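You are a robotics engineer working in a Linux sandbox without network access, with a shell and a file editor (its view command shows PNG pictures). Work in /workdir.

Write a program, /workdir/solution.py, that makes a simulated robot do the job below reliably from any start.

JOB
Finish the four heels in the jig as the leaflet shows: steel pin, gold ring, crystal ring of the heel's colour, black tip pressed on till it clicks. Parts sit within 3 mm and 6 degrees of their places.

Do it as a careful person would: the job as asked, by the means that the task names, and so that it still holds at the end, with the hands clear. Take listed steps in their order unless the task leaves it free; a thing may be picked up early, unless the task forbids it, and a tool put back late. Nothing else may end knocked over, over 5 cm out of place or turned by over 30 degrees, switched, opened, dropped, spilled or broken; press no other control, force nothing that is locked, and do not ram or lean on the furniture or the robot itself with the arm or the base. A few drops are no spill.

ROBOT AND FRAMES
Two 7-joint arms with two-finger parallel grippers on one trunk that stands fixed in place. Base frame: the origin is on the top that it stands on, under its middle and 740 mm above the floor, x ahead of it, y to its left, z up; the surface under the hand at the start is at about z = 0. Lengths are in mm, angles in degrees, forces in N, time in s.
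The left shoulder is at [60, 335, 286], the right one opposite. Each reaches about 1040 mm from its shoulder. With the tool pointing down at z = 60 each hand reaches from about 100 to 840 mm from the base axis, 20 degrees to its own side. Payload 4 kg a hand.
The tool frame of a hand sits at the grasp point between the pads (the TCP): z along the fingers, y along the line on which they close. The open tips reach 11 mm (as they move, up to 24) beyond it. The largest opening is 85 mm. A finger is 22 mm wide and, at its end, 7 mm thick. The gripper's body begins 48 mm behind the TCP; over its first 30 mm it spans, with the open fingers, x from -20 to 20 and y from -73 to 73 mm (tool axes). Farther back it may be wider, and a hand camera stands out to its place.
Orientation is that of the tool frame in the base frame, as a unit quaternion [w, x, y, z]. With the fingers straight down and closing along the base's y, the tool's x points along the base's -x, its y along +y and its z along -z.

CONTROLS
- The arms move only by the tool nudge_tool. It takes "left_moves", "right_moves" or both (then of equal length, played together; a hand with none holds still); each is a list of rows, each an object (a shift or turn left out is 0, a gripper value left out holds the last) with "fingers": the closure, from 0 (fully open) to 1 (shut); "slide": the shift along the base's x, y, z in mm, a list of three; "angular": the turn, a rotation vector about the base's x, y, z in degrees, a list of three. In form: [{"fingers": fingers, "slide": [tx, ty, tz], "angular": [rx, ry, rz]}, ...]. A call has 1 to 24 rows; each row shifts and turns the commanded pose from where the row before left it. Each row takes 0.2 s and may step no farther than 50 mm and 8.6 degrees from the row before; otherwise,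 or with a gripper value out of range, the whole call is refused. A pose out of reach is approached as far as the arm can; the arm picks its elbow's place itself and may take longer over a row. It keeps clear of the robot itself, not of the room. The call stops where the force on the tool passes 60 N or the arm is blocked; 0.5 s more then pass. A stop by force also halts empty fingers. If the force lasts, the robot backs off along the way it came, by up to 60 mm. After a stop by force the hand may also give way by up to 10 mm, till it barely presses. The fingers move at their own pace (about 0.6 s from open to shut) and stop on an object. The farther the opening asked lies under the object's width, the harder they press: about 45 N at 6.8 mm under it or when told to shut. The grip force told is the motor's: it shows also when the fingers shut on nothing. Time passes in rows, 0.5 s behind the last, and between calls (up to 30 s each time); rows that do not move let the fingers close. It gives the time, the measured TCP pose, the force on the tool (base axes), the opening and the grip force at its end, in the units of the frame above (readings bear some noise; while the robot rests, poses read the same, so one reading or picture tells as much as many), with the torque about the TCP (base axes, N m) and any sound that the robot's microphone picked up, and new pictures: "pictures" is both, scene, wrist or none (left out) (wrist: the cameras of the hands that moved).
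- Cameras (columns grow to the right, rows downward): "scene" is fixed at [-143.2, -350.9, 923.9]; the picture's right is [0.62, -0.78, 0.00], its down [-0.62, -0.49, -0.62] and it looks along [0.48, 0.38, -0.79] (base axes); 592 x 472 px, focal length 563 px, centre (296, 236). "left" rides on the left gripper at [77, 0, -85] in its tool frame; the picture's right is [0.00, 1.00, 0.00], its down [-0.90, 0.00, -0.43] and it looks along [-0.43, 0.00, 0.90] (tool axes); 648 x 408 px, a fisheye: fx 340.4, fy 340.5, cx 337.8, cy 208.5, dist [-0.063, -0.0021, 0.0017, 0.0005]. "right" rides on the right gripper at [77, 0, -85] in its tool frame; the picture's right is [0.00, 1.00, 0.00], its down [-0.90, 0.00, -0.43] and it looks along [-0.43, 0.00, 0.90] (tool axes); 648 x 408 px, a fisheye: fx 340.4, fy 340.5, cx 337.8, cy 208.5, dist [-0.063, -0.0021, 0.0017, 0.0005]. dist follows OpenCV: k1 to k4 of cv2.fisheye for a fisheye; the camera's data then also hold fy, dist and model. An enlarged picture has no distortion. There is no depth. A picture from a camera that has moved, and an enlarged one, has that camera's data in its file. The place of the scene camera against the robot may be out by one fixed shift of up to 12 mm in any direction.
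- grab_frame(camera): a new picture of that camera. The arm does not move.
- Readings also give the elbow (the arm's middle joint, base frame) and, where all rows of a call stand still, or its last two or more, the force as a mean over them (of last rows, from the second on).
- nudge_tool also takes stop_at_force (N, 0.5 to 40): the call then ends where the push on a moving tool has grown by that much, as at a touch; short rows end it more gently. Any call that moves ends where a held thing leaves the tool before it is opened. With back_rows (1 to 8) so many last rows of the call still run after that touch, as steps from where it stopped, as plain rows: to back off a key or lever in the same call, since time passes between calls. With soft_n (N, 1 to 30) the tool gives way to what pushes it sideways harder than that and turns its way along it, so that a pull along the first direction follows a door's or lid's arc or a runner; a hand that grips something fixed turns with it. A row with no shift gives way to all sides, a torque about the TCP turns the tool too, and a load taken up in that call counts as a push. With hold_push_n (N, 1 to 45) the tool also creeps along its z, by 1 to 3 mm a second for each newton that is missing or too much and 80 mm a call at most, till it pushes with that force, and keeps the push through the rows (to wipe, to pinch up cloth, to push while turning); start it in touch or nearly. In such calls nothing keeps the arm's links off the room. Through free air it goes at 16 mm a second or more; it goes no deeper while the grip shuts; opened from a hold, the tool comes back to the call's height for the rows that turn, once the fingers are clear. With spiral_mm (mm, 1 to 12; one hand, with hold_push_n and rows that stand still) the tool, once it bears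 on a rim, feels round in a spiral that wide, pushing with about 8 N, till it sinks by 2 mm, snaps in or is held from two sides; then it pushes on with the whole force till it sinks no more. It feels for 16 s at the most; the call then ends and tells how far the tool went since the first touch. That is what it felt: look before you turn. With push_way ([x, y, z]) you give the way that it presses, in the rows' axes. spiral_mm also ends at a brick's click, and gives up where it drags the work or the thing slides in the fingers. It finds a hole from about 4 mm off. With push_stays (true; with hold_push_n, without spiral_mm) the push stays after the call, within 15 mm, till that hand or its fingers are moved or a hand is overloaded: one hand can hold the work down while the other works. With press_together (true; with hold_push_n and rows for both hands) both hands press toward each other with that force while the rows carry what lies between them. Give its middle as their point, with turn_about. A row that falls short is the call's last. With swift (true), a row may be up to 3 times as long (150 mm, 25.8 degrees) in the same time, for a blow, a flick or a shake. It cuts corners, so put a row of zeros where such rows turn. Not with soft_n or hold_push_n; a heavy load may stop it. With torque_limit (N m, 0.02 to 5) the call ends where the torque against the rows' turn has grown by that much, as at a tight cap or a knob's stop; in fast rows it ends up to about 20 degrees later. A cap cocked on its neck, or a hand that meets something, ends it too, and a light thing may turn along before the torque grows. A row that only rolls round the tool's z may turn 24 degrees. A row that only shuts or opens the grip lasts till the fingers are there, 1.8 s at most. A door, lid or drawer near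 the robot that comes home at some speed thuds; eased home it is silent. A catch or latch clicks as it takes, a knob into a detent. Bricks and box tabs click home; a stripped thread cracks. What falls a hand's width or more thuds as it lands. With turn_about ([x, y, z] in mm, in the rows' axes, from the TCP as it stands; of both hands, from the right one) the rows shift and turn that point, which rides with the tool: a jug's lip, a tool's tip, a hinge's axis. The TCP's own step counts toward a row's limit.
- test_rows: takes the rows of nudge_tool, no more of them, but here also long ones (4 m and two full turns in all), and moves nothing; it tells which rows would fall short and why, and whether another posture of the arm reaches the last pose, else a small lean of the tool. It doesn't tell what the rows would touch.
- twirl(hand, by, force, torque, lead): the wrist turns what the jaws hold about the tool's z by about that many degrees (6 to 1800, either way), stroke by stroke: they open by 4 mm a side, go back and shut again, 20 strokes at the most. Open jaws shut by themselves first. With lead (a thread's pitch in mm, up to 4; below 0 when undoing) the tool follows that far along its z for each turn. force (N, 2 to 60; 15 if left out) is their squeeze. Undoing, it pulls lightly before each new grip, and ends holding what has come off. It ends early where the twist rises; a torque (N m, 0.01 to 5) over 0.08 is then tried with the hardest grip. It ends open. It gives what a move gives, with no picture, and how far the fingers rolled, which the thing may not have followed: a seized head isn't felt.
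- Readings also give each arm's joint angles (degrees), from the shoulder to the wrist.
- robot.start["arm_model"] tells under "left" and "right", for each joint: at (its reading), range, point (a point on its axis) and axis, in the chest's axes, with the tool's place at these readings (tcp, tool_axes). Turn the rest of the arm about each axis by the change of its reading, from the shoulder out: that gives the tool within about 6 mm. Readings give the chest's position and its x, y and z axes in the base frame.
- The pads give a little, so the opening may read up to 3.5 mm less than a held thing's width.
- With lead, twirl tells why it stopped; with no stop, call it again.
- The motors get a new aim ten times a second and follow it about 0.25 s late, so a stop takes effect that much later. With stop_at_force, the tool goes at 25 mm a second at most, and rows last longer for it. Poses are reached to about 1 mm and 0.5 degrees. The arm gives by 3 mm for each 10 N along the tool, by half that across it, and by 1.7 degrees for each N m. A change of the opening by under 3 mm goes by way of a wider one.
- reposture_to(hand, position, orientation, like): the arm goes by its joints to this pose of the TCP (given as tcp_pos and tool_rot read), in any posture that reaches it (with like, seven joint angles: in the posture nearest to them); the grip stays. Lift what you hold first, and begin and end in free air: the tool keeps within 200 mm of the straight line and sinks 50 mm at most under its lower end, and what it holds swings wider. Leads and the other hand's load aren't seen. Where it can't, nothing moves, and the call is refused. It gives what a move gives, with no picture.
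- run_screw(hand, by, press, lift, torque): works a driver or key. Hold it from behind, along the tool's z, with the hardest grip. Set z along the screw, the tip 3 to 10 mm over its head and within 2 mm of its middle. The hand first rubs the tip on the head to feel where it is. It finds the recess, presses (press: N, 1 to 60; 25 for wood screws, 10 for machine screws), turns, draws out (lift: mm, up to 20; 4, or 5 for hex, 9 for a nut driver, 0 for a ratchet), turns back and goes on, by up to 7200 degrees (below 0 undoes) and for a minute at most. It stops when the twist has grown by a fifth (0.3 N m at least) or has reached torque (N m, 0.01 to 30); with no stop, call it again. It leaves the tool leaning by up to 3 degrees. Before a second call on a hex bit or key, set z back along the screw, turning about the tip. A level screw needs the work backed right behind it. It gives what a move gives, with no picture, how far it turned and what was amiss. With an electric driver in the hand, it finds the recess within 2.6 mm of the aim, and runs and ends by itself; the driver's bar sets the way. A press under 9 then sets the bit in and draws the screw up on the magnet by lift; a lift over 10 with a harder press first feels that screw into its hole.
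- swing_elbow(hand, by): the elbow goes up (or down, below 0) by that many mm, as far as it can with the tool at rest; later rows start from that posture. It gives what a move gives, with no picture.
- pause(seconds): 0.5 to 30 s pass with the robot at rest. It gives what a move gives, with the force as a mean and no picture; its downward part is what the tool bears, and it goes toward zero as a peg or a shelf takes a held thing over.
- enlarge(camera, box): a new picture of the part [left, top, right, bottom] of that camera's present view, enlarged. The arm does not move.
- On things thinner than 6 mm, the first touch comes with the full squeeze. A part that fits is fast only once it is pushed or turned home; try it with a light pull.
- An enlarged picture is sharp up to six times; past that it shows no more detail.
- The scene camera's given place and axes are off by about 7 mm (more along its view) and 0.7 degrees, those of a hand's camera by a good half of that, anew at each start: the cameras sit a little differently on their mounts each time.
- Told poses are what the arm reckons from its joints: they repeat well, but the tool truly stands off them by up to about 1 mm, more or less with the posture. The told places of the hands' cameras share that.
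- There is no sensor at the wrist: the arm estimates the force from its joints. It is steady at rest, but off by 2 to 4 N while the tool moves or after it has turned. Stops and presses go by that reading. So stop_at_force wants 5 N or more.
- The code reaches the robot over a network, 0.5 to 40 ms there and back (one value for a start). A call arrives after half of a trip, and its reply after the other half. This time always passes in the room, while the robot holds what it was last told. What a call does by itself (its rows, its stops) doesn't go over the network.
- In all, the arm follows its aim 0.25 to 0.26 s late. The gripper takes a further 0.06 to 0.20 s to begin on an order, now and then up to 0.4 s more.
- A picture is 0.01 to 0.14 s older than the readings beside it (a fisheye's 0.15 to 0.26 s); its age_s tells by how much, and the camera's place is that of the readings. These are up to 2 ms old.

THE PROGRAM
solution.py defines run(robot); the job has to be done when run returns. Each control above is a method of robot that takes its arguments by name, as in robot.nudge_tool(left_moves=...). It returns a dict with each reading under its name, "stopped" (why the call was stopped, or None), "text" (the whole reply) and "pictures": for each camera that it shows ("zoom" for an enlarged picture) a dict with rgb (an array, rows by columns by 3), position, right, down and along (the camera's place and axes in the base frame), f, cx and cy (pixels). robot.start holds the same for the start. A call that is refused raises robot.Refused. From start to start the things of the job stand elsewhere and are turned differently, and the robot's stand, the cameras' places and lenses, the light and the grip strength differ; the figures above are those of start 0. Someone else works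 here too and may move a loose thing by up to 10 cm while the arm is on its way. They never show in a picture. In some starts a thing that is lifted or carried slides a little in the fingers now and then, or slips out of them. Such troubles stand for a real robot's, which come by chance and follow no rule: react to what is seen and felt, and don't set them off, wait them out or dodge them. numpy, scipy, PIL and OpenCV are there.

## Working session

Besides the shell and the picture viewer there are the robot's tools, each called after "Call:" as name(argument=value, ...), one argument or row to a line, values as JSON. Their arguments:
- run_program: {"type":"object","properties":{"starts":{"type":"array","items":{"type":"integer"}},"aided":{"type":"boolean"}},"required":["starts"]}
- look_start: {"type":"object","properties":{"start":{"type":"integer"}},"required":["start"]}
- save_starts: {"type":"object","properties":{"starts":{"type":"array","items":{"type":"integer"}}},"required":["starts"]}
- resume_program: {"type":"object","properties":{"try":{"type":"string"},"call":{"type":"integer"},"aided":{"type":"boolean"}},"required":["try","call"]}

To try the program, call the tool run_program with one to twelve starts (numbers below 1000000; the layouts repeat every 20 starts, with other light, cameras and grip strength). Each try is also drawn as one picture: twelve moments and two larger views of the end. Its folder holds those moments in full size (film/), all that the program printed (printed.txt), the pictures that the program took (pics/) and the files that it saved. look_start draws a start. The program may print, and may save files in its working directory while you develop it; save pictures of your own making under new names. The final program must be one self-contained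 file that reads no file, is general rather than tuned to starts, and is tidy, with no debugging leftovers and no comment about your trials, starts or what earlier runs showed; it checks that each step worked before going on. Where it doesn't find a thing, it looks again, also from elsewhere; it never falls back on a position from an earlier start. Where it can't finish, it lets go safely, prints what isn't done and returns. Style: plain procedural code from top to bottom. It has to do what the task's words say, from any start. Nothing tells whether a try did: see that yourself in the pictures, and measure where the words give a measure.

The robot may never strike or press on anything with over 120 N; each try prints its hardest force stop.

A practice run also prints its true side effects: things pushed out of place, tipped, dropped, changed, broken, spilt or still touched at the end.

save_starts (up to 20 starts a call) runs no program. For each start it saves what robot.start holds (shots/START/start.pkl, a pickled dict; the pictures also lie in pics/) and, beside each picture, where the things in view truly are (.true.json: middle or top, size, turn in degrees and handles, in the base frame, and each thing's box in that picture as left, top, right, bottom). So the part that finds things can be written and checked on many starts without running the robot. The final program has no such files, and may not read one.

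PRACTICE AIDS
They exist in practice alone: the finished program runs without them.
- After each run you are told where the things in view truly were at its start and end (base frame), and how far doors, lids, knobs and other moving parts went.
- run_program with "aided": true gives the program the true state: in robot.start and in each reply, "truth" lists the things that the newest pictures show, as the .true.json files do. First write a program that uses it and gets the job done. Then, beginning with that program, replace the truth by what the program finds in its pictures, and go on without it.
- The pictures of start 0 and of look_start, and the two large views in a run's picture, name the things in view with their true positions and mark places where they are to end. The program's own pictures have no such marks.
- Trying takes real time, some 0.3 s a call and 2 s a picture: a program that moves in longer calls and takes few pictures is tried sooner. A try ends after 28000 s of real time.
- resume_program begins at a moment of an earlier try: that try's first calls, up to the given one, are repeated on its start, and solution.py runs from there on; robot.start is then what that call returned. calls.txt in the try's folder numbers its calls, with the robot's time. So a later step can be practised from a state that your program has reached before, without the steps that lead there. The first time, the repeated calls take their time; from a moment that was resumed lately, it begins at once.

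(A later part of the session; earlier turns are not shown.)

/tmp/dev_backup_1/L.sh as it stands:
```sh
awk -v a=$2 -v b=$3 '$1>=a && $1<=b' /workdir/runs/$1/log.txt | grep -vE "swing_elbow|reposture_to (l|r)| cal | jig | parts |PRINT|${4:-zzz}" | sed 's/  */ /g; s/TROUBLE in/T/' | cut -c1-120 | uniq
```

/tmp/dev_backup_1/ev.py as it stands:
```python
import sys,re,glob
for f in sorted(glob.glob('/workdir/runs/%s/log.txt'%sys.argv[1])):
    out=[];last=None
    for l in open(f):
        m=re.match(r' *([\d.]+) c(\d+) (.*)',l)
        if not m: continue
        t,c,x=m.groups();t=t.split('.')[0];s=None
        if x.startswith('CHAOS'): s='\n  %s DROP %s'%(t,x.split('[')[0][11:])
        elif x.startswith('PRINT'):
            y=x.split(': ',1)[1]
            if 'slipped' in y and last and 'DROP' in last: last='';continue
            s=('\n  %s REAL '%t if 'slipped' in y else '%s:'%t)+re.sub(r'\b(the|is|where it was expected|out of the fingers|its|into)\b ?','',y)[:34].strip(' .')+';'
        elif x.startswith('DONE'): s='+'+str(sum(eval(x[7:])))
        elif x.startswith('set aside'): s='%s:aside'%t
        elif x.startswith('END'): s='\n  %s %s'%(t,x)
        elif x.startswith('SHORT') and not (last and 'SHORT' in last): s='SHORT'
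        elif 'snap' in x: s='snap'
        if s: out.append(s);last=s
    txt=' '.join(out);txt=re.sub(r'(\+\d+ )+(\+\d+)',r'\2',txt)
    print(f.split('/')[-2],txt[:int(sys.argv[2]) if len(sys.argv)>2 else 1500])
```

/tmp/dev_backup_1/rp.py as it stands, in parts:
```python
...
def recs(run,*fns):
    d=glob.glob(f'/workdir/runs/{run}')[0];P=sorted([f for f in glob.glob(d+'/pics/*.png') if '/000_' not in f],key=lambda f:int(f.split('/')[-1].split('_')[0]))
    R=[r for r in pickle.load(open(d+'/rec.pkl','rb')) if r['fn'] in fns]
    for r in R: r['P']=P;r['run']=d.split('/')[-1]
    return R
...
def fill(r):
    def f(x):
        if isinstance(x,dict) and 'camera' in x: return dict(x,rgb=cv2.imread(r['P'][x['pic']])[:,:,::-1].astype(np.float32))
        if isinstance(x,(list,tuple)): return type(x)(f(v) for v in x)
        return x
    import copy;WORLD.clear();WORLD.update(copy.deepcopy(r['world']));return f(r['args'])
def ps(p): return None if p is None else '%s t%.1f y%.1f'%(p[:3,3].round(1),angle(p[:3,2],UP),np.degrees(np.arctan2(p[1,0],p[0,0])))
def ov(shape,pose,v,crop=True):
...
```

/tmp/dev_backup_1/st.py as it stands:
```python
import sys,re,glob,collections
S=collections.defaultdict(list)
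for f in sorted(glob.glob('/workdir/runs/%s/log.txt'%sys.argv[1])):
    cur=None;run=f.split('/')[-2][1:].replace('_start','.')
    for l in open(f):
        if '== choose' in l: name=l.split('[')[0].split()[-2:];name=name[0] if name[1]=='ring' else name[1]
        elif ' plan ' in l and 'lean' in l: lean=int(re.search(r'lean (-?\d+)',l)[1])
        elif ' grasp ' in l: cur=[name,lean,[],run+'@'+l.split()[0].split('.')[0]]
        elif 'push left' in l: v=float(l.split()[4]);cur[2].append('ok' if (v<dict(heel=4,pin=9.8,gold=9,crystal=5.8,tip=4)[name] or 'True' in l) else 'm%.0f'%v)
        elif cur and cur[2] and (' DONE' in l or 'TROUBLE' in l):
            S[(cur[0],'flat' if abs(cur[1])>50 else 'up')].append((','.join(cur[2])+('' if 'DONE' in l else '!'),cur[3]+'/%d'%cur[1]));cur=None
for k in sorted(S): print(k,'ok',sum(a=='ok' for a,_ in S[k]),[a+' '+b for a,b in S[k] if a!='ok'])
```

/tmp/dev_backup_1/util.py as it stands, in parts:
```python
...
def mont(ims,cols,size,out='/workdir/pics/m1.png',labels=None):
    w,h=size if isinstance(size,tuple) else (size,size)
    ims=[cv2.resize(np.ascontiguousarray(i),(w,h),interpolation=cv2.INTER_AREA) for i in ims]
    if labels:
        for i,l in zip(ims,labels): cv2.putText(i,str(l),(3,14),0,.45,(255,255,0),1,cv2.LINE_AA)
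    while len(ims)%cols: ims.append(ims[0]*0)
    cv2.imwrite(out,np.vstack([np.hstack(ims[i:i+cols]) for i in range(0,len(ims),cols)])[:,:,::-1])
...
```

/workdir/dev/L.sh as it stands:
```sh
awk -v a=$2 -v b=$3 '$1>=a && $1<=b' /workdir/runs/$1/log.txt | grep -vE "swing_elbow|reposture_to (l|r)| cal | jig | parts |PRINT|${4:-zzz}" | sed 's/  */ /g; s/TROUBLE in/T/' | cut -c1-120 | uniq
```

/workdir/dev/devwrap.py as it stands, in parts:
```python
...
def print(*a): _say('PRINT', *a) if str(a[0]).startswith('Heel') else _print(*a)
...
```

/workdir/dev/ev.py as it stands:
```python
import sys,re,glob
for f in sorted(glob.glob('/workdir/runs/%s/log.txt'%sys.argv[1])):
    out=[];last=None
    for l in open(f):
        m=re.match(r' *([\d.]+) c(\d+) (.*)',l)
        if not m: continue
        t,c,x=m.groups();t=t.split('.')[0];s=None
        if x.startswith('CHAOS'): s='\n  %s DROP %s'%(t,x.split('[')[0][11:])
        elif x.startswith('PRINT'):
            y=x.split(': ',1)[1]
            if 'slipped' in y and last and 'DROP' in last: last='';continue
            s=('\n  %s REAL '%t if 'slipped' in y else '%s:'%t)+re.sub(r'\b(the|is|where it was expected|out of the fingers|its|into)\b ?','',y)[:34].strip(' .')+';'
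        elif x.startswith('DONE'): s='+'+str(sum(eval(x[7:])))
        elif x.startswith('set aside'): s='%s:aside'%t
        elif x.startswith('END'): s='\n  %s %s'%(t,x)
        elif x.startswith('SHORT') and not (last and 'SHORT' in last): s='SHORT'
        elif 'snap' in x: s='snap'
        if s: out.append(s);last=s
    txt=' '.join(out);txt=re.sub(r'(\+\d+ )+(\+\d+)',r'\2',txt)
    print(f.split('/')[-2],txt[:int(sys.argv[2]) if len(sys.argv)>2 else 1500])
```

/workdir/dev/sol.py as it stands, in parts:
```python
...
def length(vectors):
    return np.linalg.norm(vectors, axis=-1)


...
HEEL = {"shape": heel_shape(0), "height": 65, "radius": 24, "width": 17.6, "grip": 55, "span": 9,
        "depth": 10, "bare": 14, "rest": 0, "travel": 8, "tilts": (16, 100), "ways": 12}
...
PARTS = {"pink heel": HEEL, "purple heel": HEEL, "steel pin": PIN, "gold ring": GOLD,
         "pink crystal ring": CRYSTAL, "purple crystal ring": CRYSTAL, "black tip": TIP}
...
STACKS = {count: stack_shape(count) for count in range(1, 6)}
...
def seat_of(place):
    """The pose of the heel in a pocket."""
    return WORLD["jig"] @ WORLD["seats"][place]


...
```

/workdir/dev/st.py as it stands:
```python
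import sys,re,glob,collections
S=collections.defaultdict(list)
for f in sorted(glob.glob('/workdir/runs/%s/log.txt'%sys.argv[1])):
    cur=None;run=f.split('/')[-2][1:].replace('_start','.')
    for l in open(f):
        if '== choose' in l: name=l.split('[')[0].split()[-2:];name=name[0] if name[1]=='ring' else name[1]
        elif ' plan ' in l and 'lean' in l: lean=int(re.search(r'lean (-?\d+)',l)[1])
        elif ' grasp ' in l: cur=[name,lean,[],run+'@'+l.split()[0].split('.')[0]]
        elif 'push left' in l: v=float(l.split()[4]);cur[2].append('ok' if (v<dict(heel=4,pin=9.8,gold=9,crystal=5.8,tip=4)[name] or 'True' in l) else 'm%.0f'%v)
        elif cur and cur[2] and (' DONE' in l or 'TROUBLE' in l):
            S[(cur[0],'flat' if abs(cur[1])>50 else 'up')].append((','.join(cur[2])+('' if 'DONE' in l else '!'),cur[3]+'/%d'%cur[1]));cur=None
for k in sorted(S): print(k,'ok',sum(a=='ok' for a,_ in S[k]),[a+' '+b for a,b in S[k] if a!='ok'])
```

Call:
run_program(
  starts=[15,2,8,13,18,1],
  aided=true,
)

```text
start 15: the program ran to its end; ended at 2502 s after 1428 calls; force stops 0; side effects: none; picture: runs/019_start15/film.png
truly, at the start (base frame, mm): heel jig middle [301.0, 116.0, 19.0], turned -172.0 degrees; pink heel middle [517.0, 162.0, 42.0], turned 35.0 degrees; steel heel pin middle [480.0, -145.0, 39.0], turned -90.0 degrees; gold ring middle [477.0, -354.0, 13.0], turned 100.0 degrees; pink crystal ring middle [337.0, -13.0, 13.0], turned 142.0 degrees; pink heel middle [278.0, 459.0, 42.0], turned -40.0 degrees; steel heel pin middle [480.0, -185.0, 39.0], turned -90.0 degrees; gold ring middle [469.0, -45.0, 13.0], turned -64.0 degrees; pink crystal ring middle [578.0, -282.0, 13.0], turned 143.0 degrees; purple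 heel middle [499.0, 231.0, 42.0], turned -30.0 degrees; steel heel pin middle [480.0, -225.0, 39.0], turned -90.0 degrees; gold ring middle [417.0, -338.0, 13.0], turned -63.0 degrees; purple crystal ring middle [355.0, -163.0, 13.0], turned -78.0 degrees; purple heel middle [228.0, 392.0, 42.0], turned 64.0 degrees; steel heel pin middle [480.0, -265.0, 39.0], turned -90.0 degrees; gold ring middle [335.0, -67.0, 13.0], turned 163.0 degrees
truly, at the end (base frame, mm): heel jig middle [304.0, 117.0, 19.0], turned -173.0 degrees; pink heel middle [412.0, 127.0, 54.0], turned -172.0 degrees; steel heel pin middle [197.0, 106.0, 88.0], turned -125.0 degrees; gold ring middle [271.0, 107.0, 90.0], turned 121.0 degrees; pink crystal ring middle [337.0, -13.0, 13.0], turned 142.0 degrees; pink heel middle [340.0, 118.0, 54.0], turned -173.0 degrees; steel heel pin middle [464.0, 85.0, 33.0], turned -110.0 degrees; gold ring middle [340.0, 115.0, 90.0], turned -53.0 degrees; pink crystal ring middle [578.0, -282.0, 13.0], turned 143.0 degrees; purple heel middle [197.0, 102.0, 57.0], turned -169.0 degrees; steel heel pin middle [340.0, 115.0, 85.0], turned 150.0 degrees; gold ring middle [417.0, -338.0, 13.0], turned -63.0 degrees; purple crystal ring middle [355.0, -163.0, 13.0], turned -78.0 degrees; purple heel middle [270.0, 109.0, 54.0], turned -172.0 degrees; steel heel pin middle [270.0, 107.0, 85.0], turned 163.0 degrees; gold ring middle [430.0, -1.0, 13.0], turned 132.0 degrees
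^^^^^^
  File "solution.py", line 1846, in command
    if ROBOT['reply']['time'] > 2500: raise RuntimeError('time')
                                      ^^^^^^^^^^^^^^^^^^^^^^^^^^
RuntimeError: time

start 2: the program ran to its end; ended at 1625 s after 978 calls; force stops 0; side effects: none; picture: runs/019_start2/film.png
truly, at the start (base frame, mm): heel jig middle [445.0, 270.0, 19.0], turned -90.0 degrees; pink heel middle [237.0, 520.0, 42.0], turned 141.0 degrees; steel heel pin middle [480.0, 55.0, 39.0], turned -90.0 degrees; gold ring middle [549.0, -92.0, 13.0], turned -37.0 degrees; pink crystal ring middle [71.0, 90.0, 4.0], turned 24.0 degrees; pink heel middle [268.0, 384.0, 42.0], turned -151.0 degrees; steel heel pin middle [480.0, 15.0, 39.0], turned -90.0 degrees; gold ring middle [536.0, -4.0, 13.0], turned -56.0 degrees; pink crystal ring middle [115.0, -16.0, 4.0], turned 7.0 degrees; purple heel middle [312.0, 555.0, 42.0], turned 69.0 degrees; steel heel pin middle [480.0, -25.0, 39.0], turned -90.0 degrees; gold ring middle [291.0, 229.0, 13.0], turned 129.0 degrees; purple crystal ring middle [341.0, 203.0, 13.0], turned 89.0 degrees; purple heel middle [551.0, 334.0, 42.0], turned -1.0 degrees; steel heel pin middle [480.0, -65.0, 39.0], turned -90.0 degrees; gold ring middle [423.0, -127.0, 13.0], turned 125.0 degrees
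truly, at the end (base frame, mm): heel jig middle [445.0, 270.0, 19.0], turned -90.0 degrees; pink heel middle [448.0, 378.0, 54.0], turned -90.0 degrees; gold ring middle [451.0, 234.0, 90.0], turned -27.0 degrees; pink crystal ring middle [450.0, 306.0, 98.0], turned -106.0 degrees; pink heel middle [448.0, 306.0, 54.0], turned -90.0 degrees; gold ring middle [465.0, 35.0, 35.0], turned -54.0 degrees; pink crystal ring middle [450.0, 377.0, 98.0], turned 87.0 degrees; purple heel middle [449.0, 234.0, 54.0], turned -89.0 degrees; steel heel pin middle [451.0, 234.0, 85.0], turned -101.0 degrees; gold ring middle [450.0, 377.0, 90.0], turned 163.0 degrees; purple crystal ring middle [341.0, 203.0, 13.0], turned 89.0 degrees; purple heel middle [448.0, 162.0, 54.0], turned -89.0 degrees; steel heel pin middle [450.0, 162.0, 85.0], turned -92.0 degrees; gold ring middle [450.0, 306.0, 90.0], turned 167.0 degrees; purple crystal ring middle [451.0, 234.0, 98.0], turned -60.0 degrees; black heel tip middle [450.0, 306.0, 108.0], turned -78.0 degrees
Not done: heel 4 lacks gold ring, crystal ring, black tip

start 8: the program ran to its end; ended at 1775 s after 1037 calls; force stops 0; side effects: none; picture: runs/019_start8/film.png
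truly, at the start (base frame, mm): heel jig middle [458.0, 268.0, 19.0], turned -105.0 degrees; pink heel middle [309.0, 420.0, 42.0], turned -158.0 degrees; steel heel pin middle [480.0, 55.0, 39.0], turned -90.0 degrees; gold ring middle [573.0, 113.0, 13.0], turned 117.0 degrees; pink crystal ring middle [235.0, 184.0, 13.0], turned 65.0 degrees; pink heel middle [235.0, 604.0, 42.0], turned 13.0 degrees; steel heel pin middle [480.0, 15.0, 39.0], turned -90.0 degrees; gold ring middle [463.0, -123.0, 13.0], turned -168.0 degrees; pink crystal ring middle [297.0, 151.0, 13.0], turned 151.0 degrees; purple heel middle [229.0, 348.0, 42.0], turned 11.0 degrees; steel heel pin middle [480.0, -25.0, 39.0], turned -90.0 degrees; gold ring middle [573.0, -5.0, 13.0], turned 40.0 degrees; purple crystal ring middle [224.0, -118.0, 13.0], turned 156.0 degrees; purple heel middle [302.0, 617.0, 42.0], turned 33.0 degrees; steel heel pin middle [480.0, -65.0, 39.0], turned -90.0 degrees; gold ring middle [302.0, -174.0, 13.0], turned -23.0 degrees
truly, at the end (base frame, mm): heel jig middle [462.0, 289.0, 19.0], turned -103.0 degrees; pink heel middle [490.0, 393.0, 54.0], turned -102.0 degrees; steel heel pin middle [416.0, 281.0, 24.0], turned 174.0 degrees; gold ring middle [445.0, 181.0, 90.0], turned 114.0 degrees; pink crystal ring middle [235.0, 184.0, 13.0], turned 65.0 degrees; pink heel middle [473.0, 323.0, 54.0], turned -104.0 degrees; steel heel pin middle [475.0, 323.0, 85.0], turned -81.0 degrees; gold ring middle [459.0, 253.0, 90.0], turned -156.0 degrees; pink crystal ring middle [475.0, 323.0, 98.0], turned 147.0 degrees; purple heel middle [458.0, 253.0, 54.0], turned -102.0 degrees; gold ring middle [475.0, 323.0, 90.0], turned 37.0 degrees; purple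 crystal ring middle [445.0, 181.0, 98.0], turned 166.0 degrees; purple heel middle [442.0, 182.0, 54.0], turned -103.0 degrees; gold ring middle [302.0, -174.0, 13.0], turned -23.0 degrees; purple crystal ring middle [460.0, 253.0, 98.0], turned 75.0 degrees; black heel tip middle [460.0, 252.0, 108.0], turned 57.0 degrees
Not done: heel 1 lacks steel pin, gold ring, crystal ring, black tip

start 13: the program ran to its end; ended at 2383 s after 1320 calls; force stops 0; side effects: none; picture: runs/019_start13/film.png
truly, at the start (base frame, mm): heel jig middle [383.0, 284.0, 19.0], turned 3.0 degrees; pink heel middle [531.0, 564.0, 42.0], turned -125.0 degrees; steel heel pin middle [480.0, 55.0, 39.0], turned -90.0 degrees; gold ring middle [283.0, 203.0, 13.0], turned -79.0 degrees; pink crystal ring middle [359.0, 169.0, 13.0], turned 63.0 degrees; pink heel middle [321.0, 522.0, 42.0], turned -16.0 degrees; steel heel pin middle [480.0, 15.0, 39.0], turned -90.0 degrees; gold ring middle [224.0, 60.0, 13.0], turned 115.0 degrees; pink crystal ring middle [403.0, -60.0, 13.0], turned 78.0 degrees; purple heel middle [480.0, 494.0, 42.0], turned -6.0 degrees; steel heel pin middle [480.0, -25.0, 39.0], turned -90.0 degrees; gold ring middle [555.0, -48.0, 13.0], turned 120.0 degrees; purple crystal ring middle [287.0, -174.0, 13.0], turned 98.0 degrees; purple heel middle [411.0, 509.0, 42.0], turned -105.0 degrees; steel heel pin middle [480.0, -65.0, 39.0], turned -90.0 degrees; gold ring middle [311.0, 133.0, 13.0], turned 62.0 degrees
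truly, at the end (base frame, mm): heel jig middle [388.0, 291.0, 19.0], turned 2.0 degrees; pink heel middle [279.0, 292.0, 54.0], turned 2.0 degrees; steel heel pin middle [423.0, 298.0, 85.0], turned -15.0 degrees; gold ring middle [423.0, 299.0, 90.0], turned -79.0 degrees; pink crystal ring middle [359.0, 169.0, 13.0], turned 63.0 degrees; pink heel middle [352.0, 295.0, 54.0], turned 2.0 degrees; gold ring middle [224.0, 60.0, 13.0], turned 115.0 degrees; pink crystal ring middle [352.0, 297.0, 98.0], turned 107.0 degrees; purple heel middle [495.0, 298.0, 54.0], turned 2.0 degrees; steel heel pin middle [481.0, 62.0, 34.0], turned 174.0 degrees; gold ring middle [352.0, 297.0, 90.0], turned 170.0 degrees; purple crystal ring middle [494.0, 300.0, 98.0], turned 133.0 degrees; purple heel middle [423.0, 297.0, 54.0], turned 2.0 degrees; steel heel pin middle [494.0, 300.0, 85.0], turned -109.0 degrees; gold ring middle [494.0, 300.0, 90.0], turned 58.0 degrees; purple crystal ring middle [423.0, 299.0, 98.0], turned 157.0 degrees
Not done: heel 1 lacks steel pin, gold ring, crystal ring, black tip

start 18: the program ran to its end; ended at 2501 s after 1344 calls; force stops 0; side effects: none; picture: runs/019_start18/film.png
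truly, at the start (base frame, mm): heel jig middle [187.0, 207.0, 18.0], turned -174.0 degrees; pink heel middle [469.0, 549.0, 42.0], turned -105.0 degrees; steel heel pin middle [480.0, -45.0, 39.0], turned -90.0 degrees; gold ring middle [556.0, 228.0, 13.0], turned 131.0 degrees; pink crystal ring middle [402.0, 161.0, 13.0], turned 162.0 degrees; pink heel middle [393.0, 471.0, 42.0], turned 129.0 degrees; steel heel pin middle [480.0, -85.0, 39.0], turned -90.0 degrees; gold ring middle [431.0, -176.0, 13.0], turned 67.0 degrees; pink crystal ring middle [295.0, 5.0, 13.0], turned -168.0 degrees; purple heel middle [518.0, 483.0, 42.0], turned -39.0 degrees; steel heel pin middle [480.0, -125.0, 39.0], turned -90.0 degrees; gold ring middle [352.0, -267.0, 13.0], turned 144.0 degrees; purple crystal ring middle [123.0, -93.0, 4.0], turned 56.0 degrees; purple heel middle [188.0, 337.0, 37.0], turned -101.0 degrees; steel heel pin middle [480.0, -165.0, 39.0], turned -90.0 degrees; gold ring middle [550.0, 58.0, 13.0], turned -130.0 degrees
truly, at the end (base frame, mm): heel jig middle [187.0, 205.0, 18.0], turned -174.0 degrees; pink heel middle [221.0, 205.0, 54.0], turned -176.0 degrees; steel heel pin middle [194.0, 275.0, 9.0], turned -145.0 degrees; gold ring middle [556.0, 228.0, 13.0], turned 131.0 degrees; pink crystal ring middle [402.0, 161.0, 13.0], turned 162.0 degrees; pink heel middle [259.0, 232.0, 41.0], turned -93.0 degrees; steel heel pin middle [478.0, -77.0, 55.0], turned -86.0 degrees; gold ring middle [431.0, -176.0, 13.0], turned 67.0 degrees; pink crystal ring middle [295.0, 5.0, 13.0], turned -168.0 degrees; purple heel middle [78.0, 189.0, 47.0], turned -173.0 degrees; steel heel pin middle [396.0, -45.0, 12.0], turned -42.0 degrees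; gold ring middle [352.0, -267.0, 13.0], turned 144.0 degrees; purple crystal ring middle [123.0, -93.0, 4.0], turned 56.0 degrees; purple heel middle [150.0, 197.0, 51.0], turned -174.0 degrees; steel heel pin middle [220.0, 203.0, 85.0], turned 90.0 degrees; gold ring middle [550.0, 58.0, 13.0], turned -130.0 degrees
^^^^^^
  File "solution.py", line 1846, in command
    if ROBOT['reply']['time'] > 2500: raise RuntimeError('time')
                                      ^^^^^^^^^^^^^^^^^^^^^^^^^^
RuntimeError: time

start 1: the program ran to its end; ended at 1217 s after 759 calls; force stops 0; side effects: none; picture: runs/019_start1/film.png
truly, at the start (base frame, mm): heel jig middle [545.0, 386.0, 19.0], turned -166.0 degrees; pink heel middle [184.0, 424.0, 33.0], turned 6.0 degrees; steel heel pin middle [480.0, 255.0, 39.0], turned -90.0 degrees; gold ring middle [422.0, 220.0, 13.0], turned -127.0 degrees; pink crystal ring middle [483.0, 52.0, 13.0], turned -113.0 degrees; pink heel middle [342.0, 627.0, 42.0], turned -157.0 degrees; steel heel pin middle [480.0, 215.0, 39.0], turned -90.0 degrees; gold ring middle [328.0, 536.0, 13.0], turned -22.0 degrees; pink crystal ring middle [291.0, 345.0, 13.0], turned 138.0 degrees; purple heel middle [533.0, 743.0, 42.0], turned 90.0 degrees; steel heel pin middle [480.0, 175.0, 39.0], turned -90.0 degrees; gold ring middle [196.0, 347.0, 9.0], turned 88.0 degrees; purple crystal ring middle [225.0, 291.0, 13.0], turned -173.0 degrees; purple heel middle [268.0, 525.0, 42.0], turned -70.0 degrees; steel heel pin middle [480.0, 135.0, 39.0], turned -90.0 degrees; gold ring middle [320.0, 60.0, 13.0], turned 144.0 degrees
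truly, at the end (base frame, mm): heel jig middle [545.0, 386.0, 19.0], turned -166.0 degrees; pink heel middle [581.0, 391.0, 53.0], turned -166.0 degrees; steel heel pin middle [581.0, 389.0, 84.0], turned -61.0 degrees; gold ring middle [442.0, 353.0, 90.0], turned 155.0 degrees; pink crystal ring middle [483.0, 52.0, 13.0], turned -113.0 degrees; pink heel middle [391.0, 121.0, 42.0], turned 153.0 degrees; steel heel pin middle [512.0, 372.0, 84.0], turned -88.0 degrees; gold ring middle [581.0, 390.0, 90.0], turned -33.0 degrees; pink crystal ring middle [581.0, 390.0, 98.0], turned 127.0 degrees; purple heel middle [442.0, 355.0, 54.0], turned -166.0 degrees; steel heel pin middle [780.0, 75.0, 3.0], turned -52.0 degrees; gold ring middle [196.0, 347.0, 9.0], turned 88.0 degrees; purple crystal ring middle [512.0, 372.0, 98.0], turned -174.0 degrees; purple heel middle [512.0, 374.0, 54.0], turned -166.0 degrees; steel heel pin middle [442.0, 353.0, 85.0], turned -60.0 degrees; gold ring middle [512.0, 372.0, 90.0], turned 164.0 degrees
Not done: heel 1 lacks heel, steel pin, gold ring, crystal ring, black tip
```

```bash
cd /workdir/dev; python3 ev.py '019*' 1300
```

```text
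019_start1 117:aside +3 
  337 REAL pink heel slipped; 434:aside 479:aside 517:aside +5 
  615 DROP steel pin  +8 
  822 DROP gold ring  +10 
  975 DROP purple crystal ring  +12 snap +13 snap +14 snap +15 
  1216 END [0, 5, 5, 5] cpu 157
019_start13 
  118 DROP pink heel  
  223 DROP pink heel  +1 353:no purple heel shows; 566:pocket 1 does not show as it shoul; +2 
  745 DROP purple heel  +4 
  968 DROP steel pin  +5 
  1078 DROP steel pin  
  1152 DROP steel pin  1249:aside +7 1375:no steel pin in sight and in reach; 1504:fingers missed lying steel pin; SHORT 1629:no steel pin in sight and in reach; 1781:no steel pin in sight and in reach; +13 
  2108 DROP black tip  2224:aside snap +14 snap +15 snap +16 
  2382 END [1, 5, 5, 5] cpu 385
019_start15 
  115 DROP pink heel  +1 SHORT +4 
  450 DROP steel pin  
  553 DROP steel pin  
  643 DROP steel pin  
  728 DROP steel pin  826:aside +7 1132:fingers missed steel pin; 
  1261 REAL lying steel pin slipped; 
  1350 REAL lying steel pin slipped; 1459:no steel pin in sight and in reach; +9 1687:pocket 4 does not show as it shoul; 1699:aside 1819:pocket 4 does not show as it shoul; 1831:aside 1981:pocket 4 does not show as it shoul; 1994:aside 2137:pocket 4 does not show as it shoul; 2150:aside 2289:pocket 4 does not show as it shoul; 2300:aside 2436:pocket 4 does not show as it shoul; 2448:aside 
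  2501 END [1, 3, 3, 2] cpu 385
019_start18 +2 300:pocket 3 does not show as it shoul; 316:aside 416:no purple heel shows; +4 674:pocket 1 does not show as it shoul; 691:aside +4 
  839 DROP steel pin  
  937 DROP steel pin  1081:pocket 4 does not show as it shoul; 1095:aside +4 1247:aside +5 1362:a finger met something beside stee; 1578:pocket 4 does not show as it shoul; 1589:aside +6 1788:a finger met something beside stee; 
  1917 REAL lying steel pin slipped; 
  2047 REAL lying steel pin slipped; 2186:fingers missed lying steel pin; SHORT 2297:no steel pin in sight and in reach; 
  2422 REAL lying steel pin slipped; 
  2501 END [2, 2, 1, 1] cpu 404
019_start2 194:pocket 1 does not show as it shoul; +8 
  666 DROP gold ring  +10 
  832 DROP gold ring  +11 960:no gold ring in sight and in reach; 1011:no gold ring in sight and in reach; 1066:no gold ring in sight and in reach; 1123:no gold ring in sight and in reach; 1195:no gold ring in sight and in reach; +14 snap +15 snap +16 
  1519 DROP black tip  snap +17 
  1625 END [5, 5, 5, 2] cpu 241
019_start8 
  116 DROP pink heel  +4 
  452 DROP steel pin  +7 652:no steel pin in sight and in reach; 758:fingers missed lying steel pin; SHORT 854:fingers missed steel pin; 963:no steel pin in sight and in reach; 1085:fingers missed lying steel pin; SHORT +13 
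  1394 DROP r 
  1395 DROP black tip  snap +14 snap +15 
  1619 REAL black tip slipped; SHORT snap +16 
  1775 END [1, 5, 5, 5] cpu 245
```

```bash
cd /workdir/dev; ./L.sh 019_start1 60 520 "grasp|again|stack|DONE|push|pocket|load" | head -40; ./L.sh 019_start2 80 260 | head -50
```

```text
 65.5 c40 == choose pink heel [186.9 425.7 30. ] 0.97
 65.5 c40 plan left [193. 429.2 75.1] t150.0 y30 lean -30 strain 0.06 cost 14.4 open 36 False 
 91.8 c48 loose [181.7 424.5 -1.3] t1.3 y6 0.79 pic 17
 91.8 c48 plan left [189.5 427.9 65.7] t148.8 y21 lean -30 strain 0.09 cost 14.0 open 36 False 
 117.1 c62 set aside [390.7 120.7 40.9]
 117.1 c62 == choose pink heel [390.7 120.7 40.9] 1.1
 117.1 c62 plan left [386.6 118.3 85.2] t160.0 y30 lean 20 strain 0.00 cost 0.2 open 36 True 
 125.8 c68 loose [393.1 120.6 9.3] t0.3 y2 0.84 pic 20
 125.8 c68 plan left [395.9 124.1 79.3] t170.0 y47 lean 10 strain 0.00 cost 1.4 open 36 True 
 166.2 c92 == choose purple heel [267.7 527.4 30. ] 0.96
 166.2 c92 plan left [269.8 526.2 85.8] t170.0 y150 lean 10 strain 0.15 cost 1.1 open 36 True 
 187.1 c102 loose [270.4 526.3 8.9] t0.3 y-70 0.88 pic 29
 187.1 c102 plan left [271.6 524.1 77.7] t169.9 y125 lean 10 strain 0.41 cost 1.3 open 36 True 
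 227.0 c129 == choose purple heel [532.4 744. 30. ] 0.91
 227.0 c129 plan left [527.8 742.8 85.2] t160.0 y15 lean 20 strain 0.00 cost 0.4 open 36 True 
 236.7 c135 loose [530.7 743.2 9.2] t0.2 y90 0.84 pic 38
 236.7 c135 plan left [532.7 741.5 77.9] t169.9 y135 lean 10 strain 0.12 cost 1.5 open 36 True 
 290.9 c169 == choose pink heel [341.8 627.8 30. ] 0.96
 290.9 c169 plan left [345.2 624.4 85.2] t160.0 y135 lean 20 strain 0.02 cost 12.5 open 36 False 
 312.1 c180 loose [343.6 625.2 8.9] t0.3 y-155 0.85 pic 47
 312.1 c180 plan left [338.7 626.8 77. ] t159.7 y-20 lean 20 strain 0.00 cost 12.6 open 36 False 
 336.2 c194 * nudge_tool thud stopped in row 6 (left hand): the held thing left the tool; the commanded pose is now the 
 337.9 c194 T command the pink heel slipped out of the fingers
 383.5 c224 == choose pink heel [367.5 373.5 30. ] 0.96
 383.5 c224 plan left [367.5 368.7 85.2] t160.0 y90 lean 20 strain 0.23 cost 12.8 open 36 False 
 403.0 c231 loose [366.9 370.8 9.2] t0.1 y-176 0.89 pic 62
 403.0 c231 plan left [365.3 375.4 77.3] t159.9 y-71 lean 20 strain 0.26 cost 12.9 open 36 False 
 434.9 c247 set aside [389.6 119.4 41.9]
 434.9 c247 == choose pink heel [389.6 119.4 41.9] 1.1
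 434.9 c247 plan left [385.4 117.1 85.2] t160.0 y30 lean 20 strain 0.00 cost 12.5 open 36 False 
 446.5 c254 loose [389.4 118.1 8.7] t0.2 y152 0.49 pic 66
 446.5 c254 plan left [390.6 123.1 76.9] t159.8 y-103 lean 20 strain 0.00 cost 12.5 open 36 False 
 479.9 c269 set aside [390.8 120.1 41.3]
 479.9 c269 == choose pink heel [390.8 120.1 41.3] 1.1
 479.9 c269 plan left [386.6 117.7 85.2] t160.0 y30 lean 20 strain 0.00 cost 12.5 open 36 False 
 492.2 c276 loose [390.5 118.1 9.3] t0.3 y154 0.79 pic 70
 492.2 c276 plan left [391.5 123.2 77.4] t159.7 y-101 lean 20 strain 0.00 cost 12.5 open 36 False 
 517.4 c289 set aside [390. 119.6 41.8]
 517.4 c289 == choose steel pin [480. 256.5 39. ] 1.0
 517.4 c289 plan left [480. 260.6 70.8] t160.0 y-90 lean 20 strain 0.00 cost 0.2 open 24 True 
 99.5 c51 loose [236.2 518.3 9.1] t0.3 y139 0.85 pic 17
 99.5 c51 plan left [238.2 518.3 77.9] t170.3 y4 lean -10 strain 0.21 cost 1.5 open 36 True 
 109.3 c57 grasp 17.7 35.0
 119.7 c62 pocket 0 [451.1 378.1 21.4] t0.4 y-90 0.95 pic 19
 119.7 c63 load [ 0.3 0.1 -0.4] [ 0.1 -0.3 1.5] 0.75 pic 20
 128.4 c69 push left 5.9 off [-0.6 0.1] F [-0.6 -0.5 0.5] w 17.7 False
 152.7 c76 stack 0 1 None 0.24 0.08 0.5 pic 22
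 164.7 c84 stack 0 1 None 0.22 0.1 0.88 pic 26
 176.5 c92 stack 0 1 None 0.2 0.07 0.35 pic 30
 188.7 c100 stack 0 1 None 0.26 0.16 1.0 pic 34
 194.3 c104 T look_at_place pocket 1 does not show as it should
 241.0 c135 == choose pink heel [267.4 383.1 30. ] 0.97
 241.0 c135 plan right [266.2 378.5 85.2] t160.0 y75 lean 20 strain 0.09 cost 1.9 open 36 True 
```

```bash
cd /workdir/dev; ./L.sh 019_start2 119 153; sed -n 66,76p ../runs/019_start2/calls.txt; cat mp.py; ls ../runs/019_start2/pics | sed -n 20,30p; python3 mp.py 4 390 '019_start2/pics/02[0-3]*.png'; ./L.sh 019_start13 300 570 "plan|grasp|again" | head -40
```

```text
 119.7 c62 pocket 0 [451.1 378.1 21.4] t0.4 y-90 0.95 pic 19
 119.7 c63 load [ 0.3 0.1 -0.4] [ 0.1 -0.3 1.5] 0.75 pic 20
 128.4 c69 push left 5.9 off [-0.6 0.1] F [-0.6 -0.5 0.5] w 17.7 False
 152.7 c76 stack 0 1 None 0.24 0.08 0.5 pic 22
66 124.5 s nudge_tool
67 125.5 s nudge_tool
68 127.2 s nudge_tool
69 128.4 s nudge_tool
70 145.6 s nudge_tool
71 147.3 s nudge_tool
72 148.9 s nudge_tool
73 150.4 s nudge_tool
74 150.5 s enlarge
75 152.7 s nudge_tool
76 152.7 s enlarge
from util import *
import sys,glob
fs=[f for p in sys.argv[3:] for f in sorted(glob.glob('/workdir/runs/'+p))]
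sz=eval(sys.argv[2])
mont([np.clip((cv2.imread(f)[:,:,::-1]/255)**.7*270,0,255).astype(np.uint8) for f in fs],int(sys.argv[1]),sz,labels=[f.split('/')[-1][:-4] for f in fs])
030_zoom.png
031_zoom.json
031_zoom.png
034_left.json
034_left.png
036_left.json
036_left.png
039_left.json
039_left.png
041_left.json
041_left.png
 329.9 c169 pocket 2 [419. 291.6 21.4] t1.0 y2 0.97 pic 48
 329.9 c170 load [-0.3 -0.2 -0.1] [-0.1 -0.4 0.9] 0.99 pic 49
 337.2 c173 push left 0.7 off [ 0. -0.5] F [ 1.1 -0.6 2.6] w 16.8 False
 344.3 c179 stack 2 1 [418.2 291.2 21.2] t0.5 y2 0.96 0.97 1.0 pic 51
 344.3 c179 DONE 2 [0, 0, 1, 0]
 344.3 c179 == choose purple heel [478.6 496.4 30. ] 0.95
 353.0 c185 T measure_loose no purple heel shows where it was expected
 402.9 c212 == choose pink heel [296. 405.2 30. ] 0.96
 434.9 c224 loose [277.4 381.9 29.6] t99.9 y112 0.86 pic 68
 434.9 c224 FLAT [277.2 382.1 29.3] t99.7 y-43
 482.4 c246 pocket 0 [274.7 286.3 20.6] t0.9 y3 0.94 pic 71
 482.4 c247 load [0.1 0.2 0.1] [-23.1 0.4 -22.4] 0.85 pic 72
 491.0 c252 push left 7.7 off [-0.1 -0.8] F [0. 0.2 0.5] w 17.2 False
 514.0 c259 stack 0 1 None 0.38 0.46 1.0 pic 74
 528.0 c269 stack 0 1 None 0.37 0.47 1.0 pic 78
 542.1 c279 stack 0 1 None 0.37 0.47 1.0 pic 82
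 555.3 c289 stack 0 1 None 0.39 0.47 1.0 pic 86
 566.8 c296 T look_at_place pocket 1 does not show as it should
```

View /workdir/pics/m1.png

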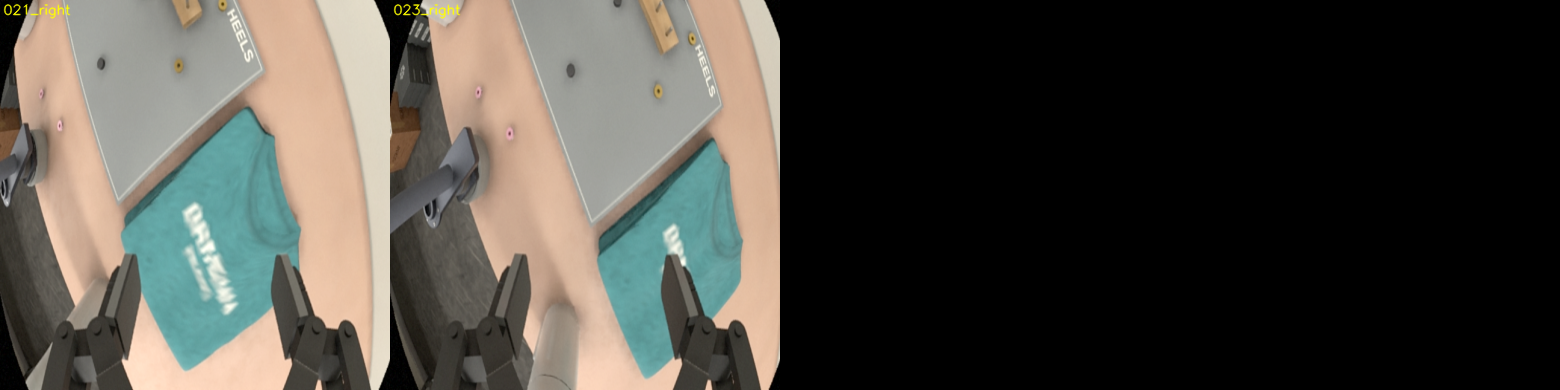

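```bash
cd /workdir/dev; cat > v1.py <<'E'
"""v1.py cols size run:fn:t ... : overlays of recorded measurements"""
from rp import *
ims=[];lab=[]
for a in sys.argv[3:]:
    run,fn,t=a.split(':');r=min(recs(run,{'flat':'with_flat_side_right'}.get(fn,'measure_'+fn)),key=lambda r:abs(r['t']-float(t)));A=fill(r);o=r.get('out')
    if fn=='load': V,sh,p,nm=[A[1]],PARTS[A[0]['name']]['shape'],A[1]['tool']@o,A[0]['name']
    if fn=='loose': V,sh,p,nm=A[1],PARTS[A[0]['name']]['shape'],o,A[0]['name']
    if fn=='flat': V,sh,p,nm=A[1],HEEL['shape'],o,'x heel'
    if fn=='stack': V,sh,p,nm=A[2],STACKS[A[1]],o,'x heel'
    if fn=='pocket': V,sh,p,nm=A[1],None,None,'x heel'
    for v in V: ims.append(ov(sh,p,v,False));lab.append('%s %s %.0f'%(run[9:],fn,r['t']))
    at=p[:3,3] if p is not None else A[0]['at'] if fn=='loose' else seat_of(A[0])[:3,3]
    print(a,ps(p),[(x['name'],x['centre'],x['yaw'],x['tilt']) for x in V[-1]['truth'] or [] if x['name'].endswith(nm.split()[-1]) and length((x['centre']-at)[:2])<60])
mont(ims,int(sys.argv[1]),int(sys.argv[2]),labels=lab)
E
python3 v1.py 5 310 019_start2:flat:99 019_start2:load:119 019_start2:stack:152 019_start13:loose:353 019_start13:flat:435 019_start13:load:482 019_start13:stack:514
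```

```text
019_start2:flat:99 [236.2 518.3   9.1] t0.3 y138.7 [('pink heel', [237.0, 520.0, 42.0], 141.0, 0)]
019_start2:load:119 [484.8 346.3  46.1] t0.4 y-91.2 [('pink heel', [483.0, 346.0, 78.0], -85.0, 1)]
019_start2:stack:152 None [('pink heel', [446.0, 382.0, 57.0], -82.0, 14)]
019_start13:loose:353 None []
019_start13:flat:435 [277.2 382.1  29.3] t99.7 y-43.0 [('pink heel', [300.0, 404.0, 25.0], -46.0, 99)]
019_start13:load:482 [224.3 285.1  44.7] t0.8 y35.0 [('pink heel', [225.0, 284.0, 77.0], 21.0, 0)]
019_start13:stack:514 None [('pink heel', [274.0, 293.0, 58.0], -18.0, 20)]
```

View /workdir/pics/m1.png

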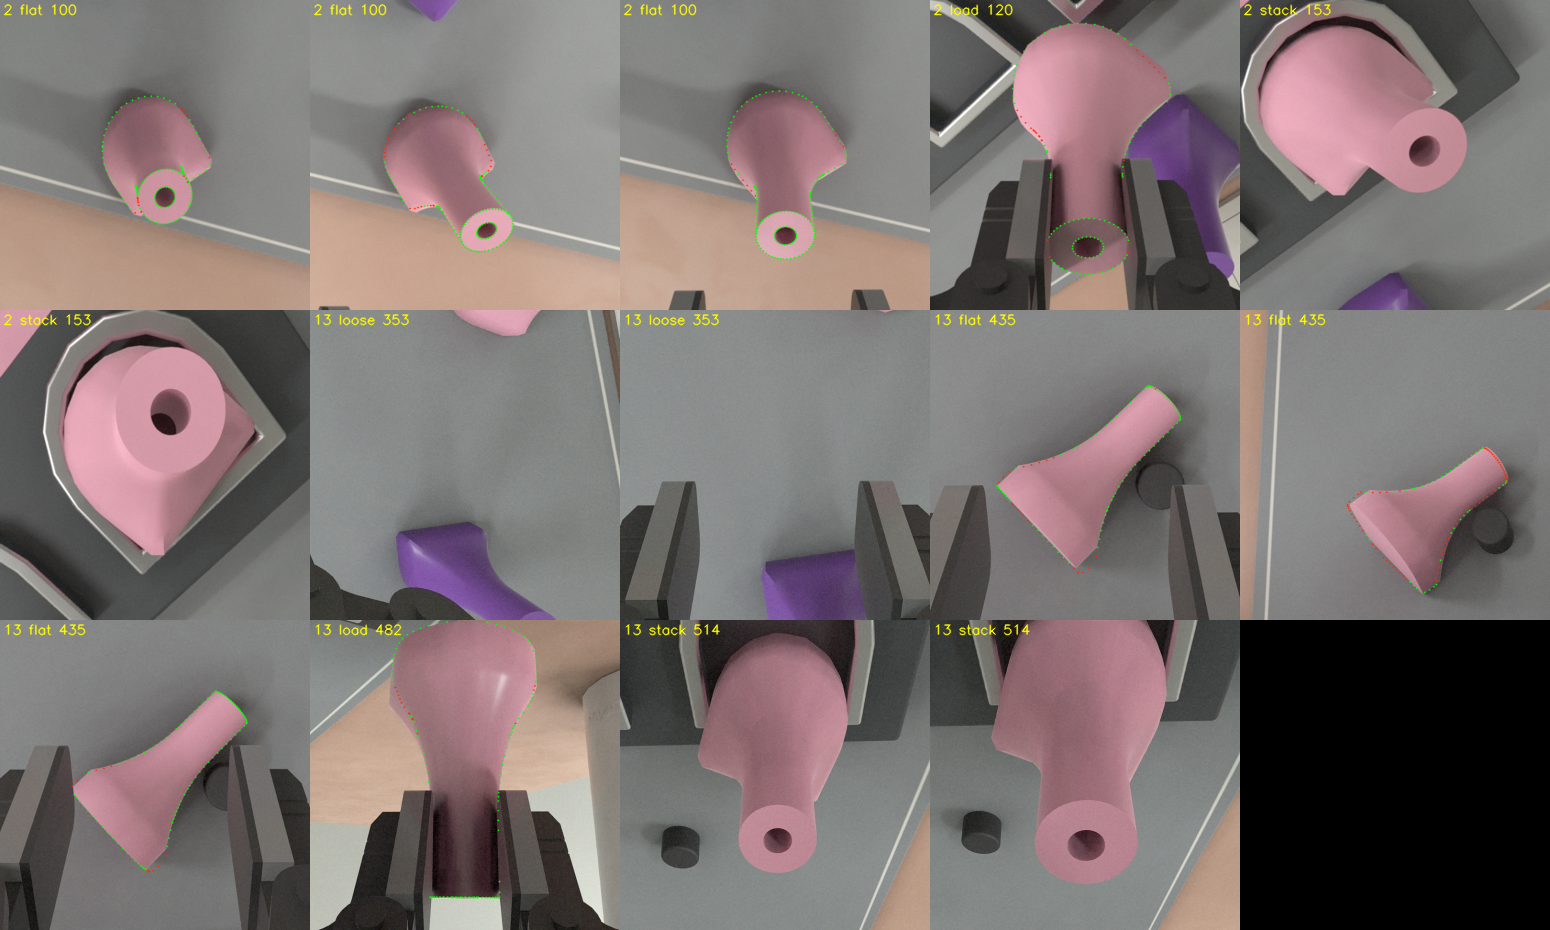

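```bash
cd /workdir/dev; ./L.sh 019_start18 100 1100 "plan|grasp|again|gleam|choose|loose|load|head" | cut -c1-90 | head -60; grep " jig " ../runs/019_start18/log.txt | cut -c1-50 | head -12; python3 st.py '01[0239]*' | tail -12 | cut -c1-300
```

```text
 122.4 c64 pocket 0 [295.7 212.7 26.3] t3.2 y-174 0.98 pic 20
 129.3 c69 push left -0.6 off [0. 0.4] F [-1.6 2. 4. ] w 16.7 False
 136.5 c75 stack 0 1 [295. 212.8 26.1] t2.7 y-174 0.85 1.0 1.0 pic 23
 136.5 c75 DONE 0 [1, 0, 0, 0]
 163.3 c92 pocket 1 [223.9 204.7 22.3] t3.2 y-174 0.94 pic 29
 179.8 c99 push left 0.6 off [-0.4 0. ] F [0.7 1.1 2.1] w 17.3 False
 186.3 c105 stack 1 1 [222.9 205. 22.2] t2.8 y-174 0.95 0.99 1.0 pic 32
 186.3 c105 DONE 1 [1, 1, 0, 0]
 227.0 c125 pocket 2 None 0.49 pic 37
 249.6 c138 pocket 2 None 0.47 pic 41
 270.6 c151 pocket 2 None 0.47 pic 45
 291.3 c163 pocket 2 None 0.48 pic 49
 300.5 c169 T look_at_place pocket 3 does not show as it should
 316.2 c177 set aside [430.1 59.7 41.2]
 529.5 c287 pocket 2 [152. 197.1 18. ] t3.2 y-174 0.91 pic 82
 538.8 c295 push left 0.5 off [0.5 0.4] F [-0.8 -0.2 5.2] w 16.7 False
 547.0 c301 stack 2 1 [153. 196.1 20.1] t3.2 y-174 0.93 0.98 1.0 pic 85
 547.0 c301 DONE 2 [1, 1, 1, 0]
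 595.3 c329 pocket 3 [ 80.9 189.3 14.7] t2.4 y-173 0.99 pic 90
 604.2 c336 push left 0.4 off [0. 0.2] F [-0.4 0.2 1.2] w 16.7 False
 609.9 c342 stack 3 1 [ 80.8 189.9 14.8] t3.0 y-173 0.96 0.98 1.0 pic 93
 609.9 c342 DONE 3 [1, 1, 1, 1]
 635.1 c359 stack 0 1 None 0.52 0.3 1.0 pic 97
 646.3 c367 stack 0 1 None 0.93 0.96 1.0 pic 101
 657.3 c375 stack 0 1 None 0.4 0.21 1.0 pic 105
 669.2 c383 stack 0 1 None 0.6 0.3 1.0 pic 109
 674.0 c387 T look_at_place pocket 1 does not show as it should
 691.2 c394 set aside [430.3 60.3 62.5]
 798.7 c449 pocket 0 [295.4 212.4 26. ] t2.8 y-174 0.99 pic 127
 808.4 c457 push left 0.8 off [-0.2 0.2] F [-1.8 -0.8 2.5] w 16.7 False
 815.6 c463 stack 0 1 [295.1 213.2 26.2] t2.7 y-174 0.78 0.98 1.0 pic 130
 815.6 c463 DONE 0 [1, 1, 1, 1]
 837.3 c480 * nudge_tool thud None
 839.9 c480 CHAOS drop steel pin [371.6 -3.6 179.9]
 841.0 c481 T command the steel pin slipped out of the fingers
 933.2 c529 * nudge_tool thud None
 937.8 c529 CHAOS drop steel pin [332.2 -35.7 180.6]
 938.9 c530 T command the steel pin slipped out of the fingers
1040.3 c586 stack 3 1 None 0.77 0.93 1.0 pic 160
1052.9 c594 stack 3 1 None 0.48 0.33 1.0 pic 164
1064.3 c602 stack 3 1 None 0.83 0.91 1.0 pic 168
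1076.2 c610 stack 3 1 None 0.55 0.34 1.0 pic 172
1081.4 c614 T look_at_place pocket 4 does not show as it should
1095.0 c620 set aside [430.2 60.6 63.8]
  71.5 c42 jig [189. 207.  21.] t0.0 y-174 ['pink'
 237.2 c131 jig [189. 207.  21.] t0.0 y-174 ['pink
 259.1 c144 jig [189. 207.  21.] t0.0 y-174 ['pink
 280.2 c157 jig [189. 207.  21.] t0.0 y-174 ['pink
 300.5 c169 jig [189. 207.  21.] t0.0 y-174 ['pink
 378.8 c213 jig [186. 207.  21.] t0.0 y-174 ['pink
 476.5 c259 jig [186. 207.  21.] t0.0 y-174 ['pink
 639.7 c363 jig [189. 207.  21.] t0.0 y-174 ['pink
 650.9 c371 jig [189. 207.  21.] t0.0 y-174 ['pink
 661.9 c379 jig [189. 207.  21.] t0.0 y-174 ['pink
 674.0 c387 jig [189. 207.  21.] t0.0 y-174 ['pink
 747.0 c426 jig [186. 207.  21.] t0.0 y-174 ['pink
('crystal', 'up') ok 34 ['ok! 10.0@741/30', 'ok! 10.3@787/20', 'ok! 10.9@944/10']
('gold', 'up') ok 35 []
('heel', 'flat') ok 1 ['m7! 13.2@388/-60', 'm7 19.13@903/60']
('heel', 'up') ok 50 ['ok! 10.0@147/20', 'm7,m6,m8,m6,m7,m6,m7,m8! 10.2@100/-10', 'ok! 10.3@173/20', 'm6,m6,m6,m6,m6,m7,m8,m6! 10.5@94/-30', 'm7,m5,m6,m6,m5,m7,m7,m6! 10.5@279/-30', 'm7,m5,ok! 13.15@99/20', 'm5,ok 13.6@317/20', 'm4 13.9@204/-45', 'm8! 19.13@471/-45', 'm6! 19.2@109/-10', 'm5 19.2@304
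('pin', 'flat') ok 9 ['m26 13.19@653/90', 'm23 13.2@899/90', 'm23 13.6@1022/90', 'm21 19.15@850/90']
('pin', 'up') ok 27 ['ok! 10.2@819/20']
('tip', 'flat') ok 0 ['m7,m7,m7,m8,m7,m7,m7,m7! 10.19@961/60', 'ok,m4,ok! 13.15@1715/90', 'm5,ok,m6! 13.15@1952/-60', 'm5,m7,m4! 13.19@1333/-75', 'm6,m6,m6! 13.19@1567/-60', 'm6,m6,m5! 13.19@1990/-60', 'm6,m5,m5! 13.6@1726/-75', 'ok! 13.6@1924/-75', 'm6 19.13@2249/-75']
('tip', 'up') ok 25 ['ok! 10.14@925/20', 'm7,m6,m6,m6,m6,m6,m6,m6! 10.19@1111/20', 'm6,m6,m6,m6,m6,m6,m6,m6! 10.19@1267/20', 'm7,m7,m7,m7,m7,m7,m7,m7! 10.19@1414/20', 'm7,m6,m6,m6,m6,m6,m6,m6! 10.19@1566/20', 'm7! 19.8@1590/-20']
```

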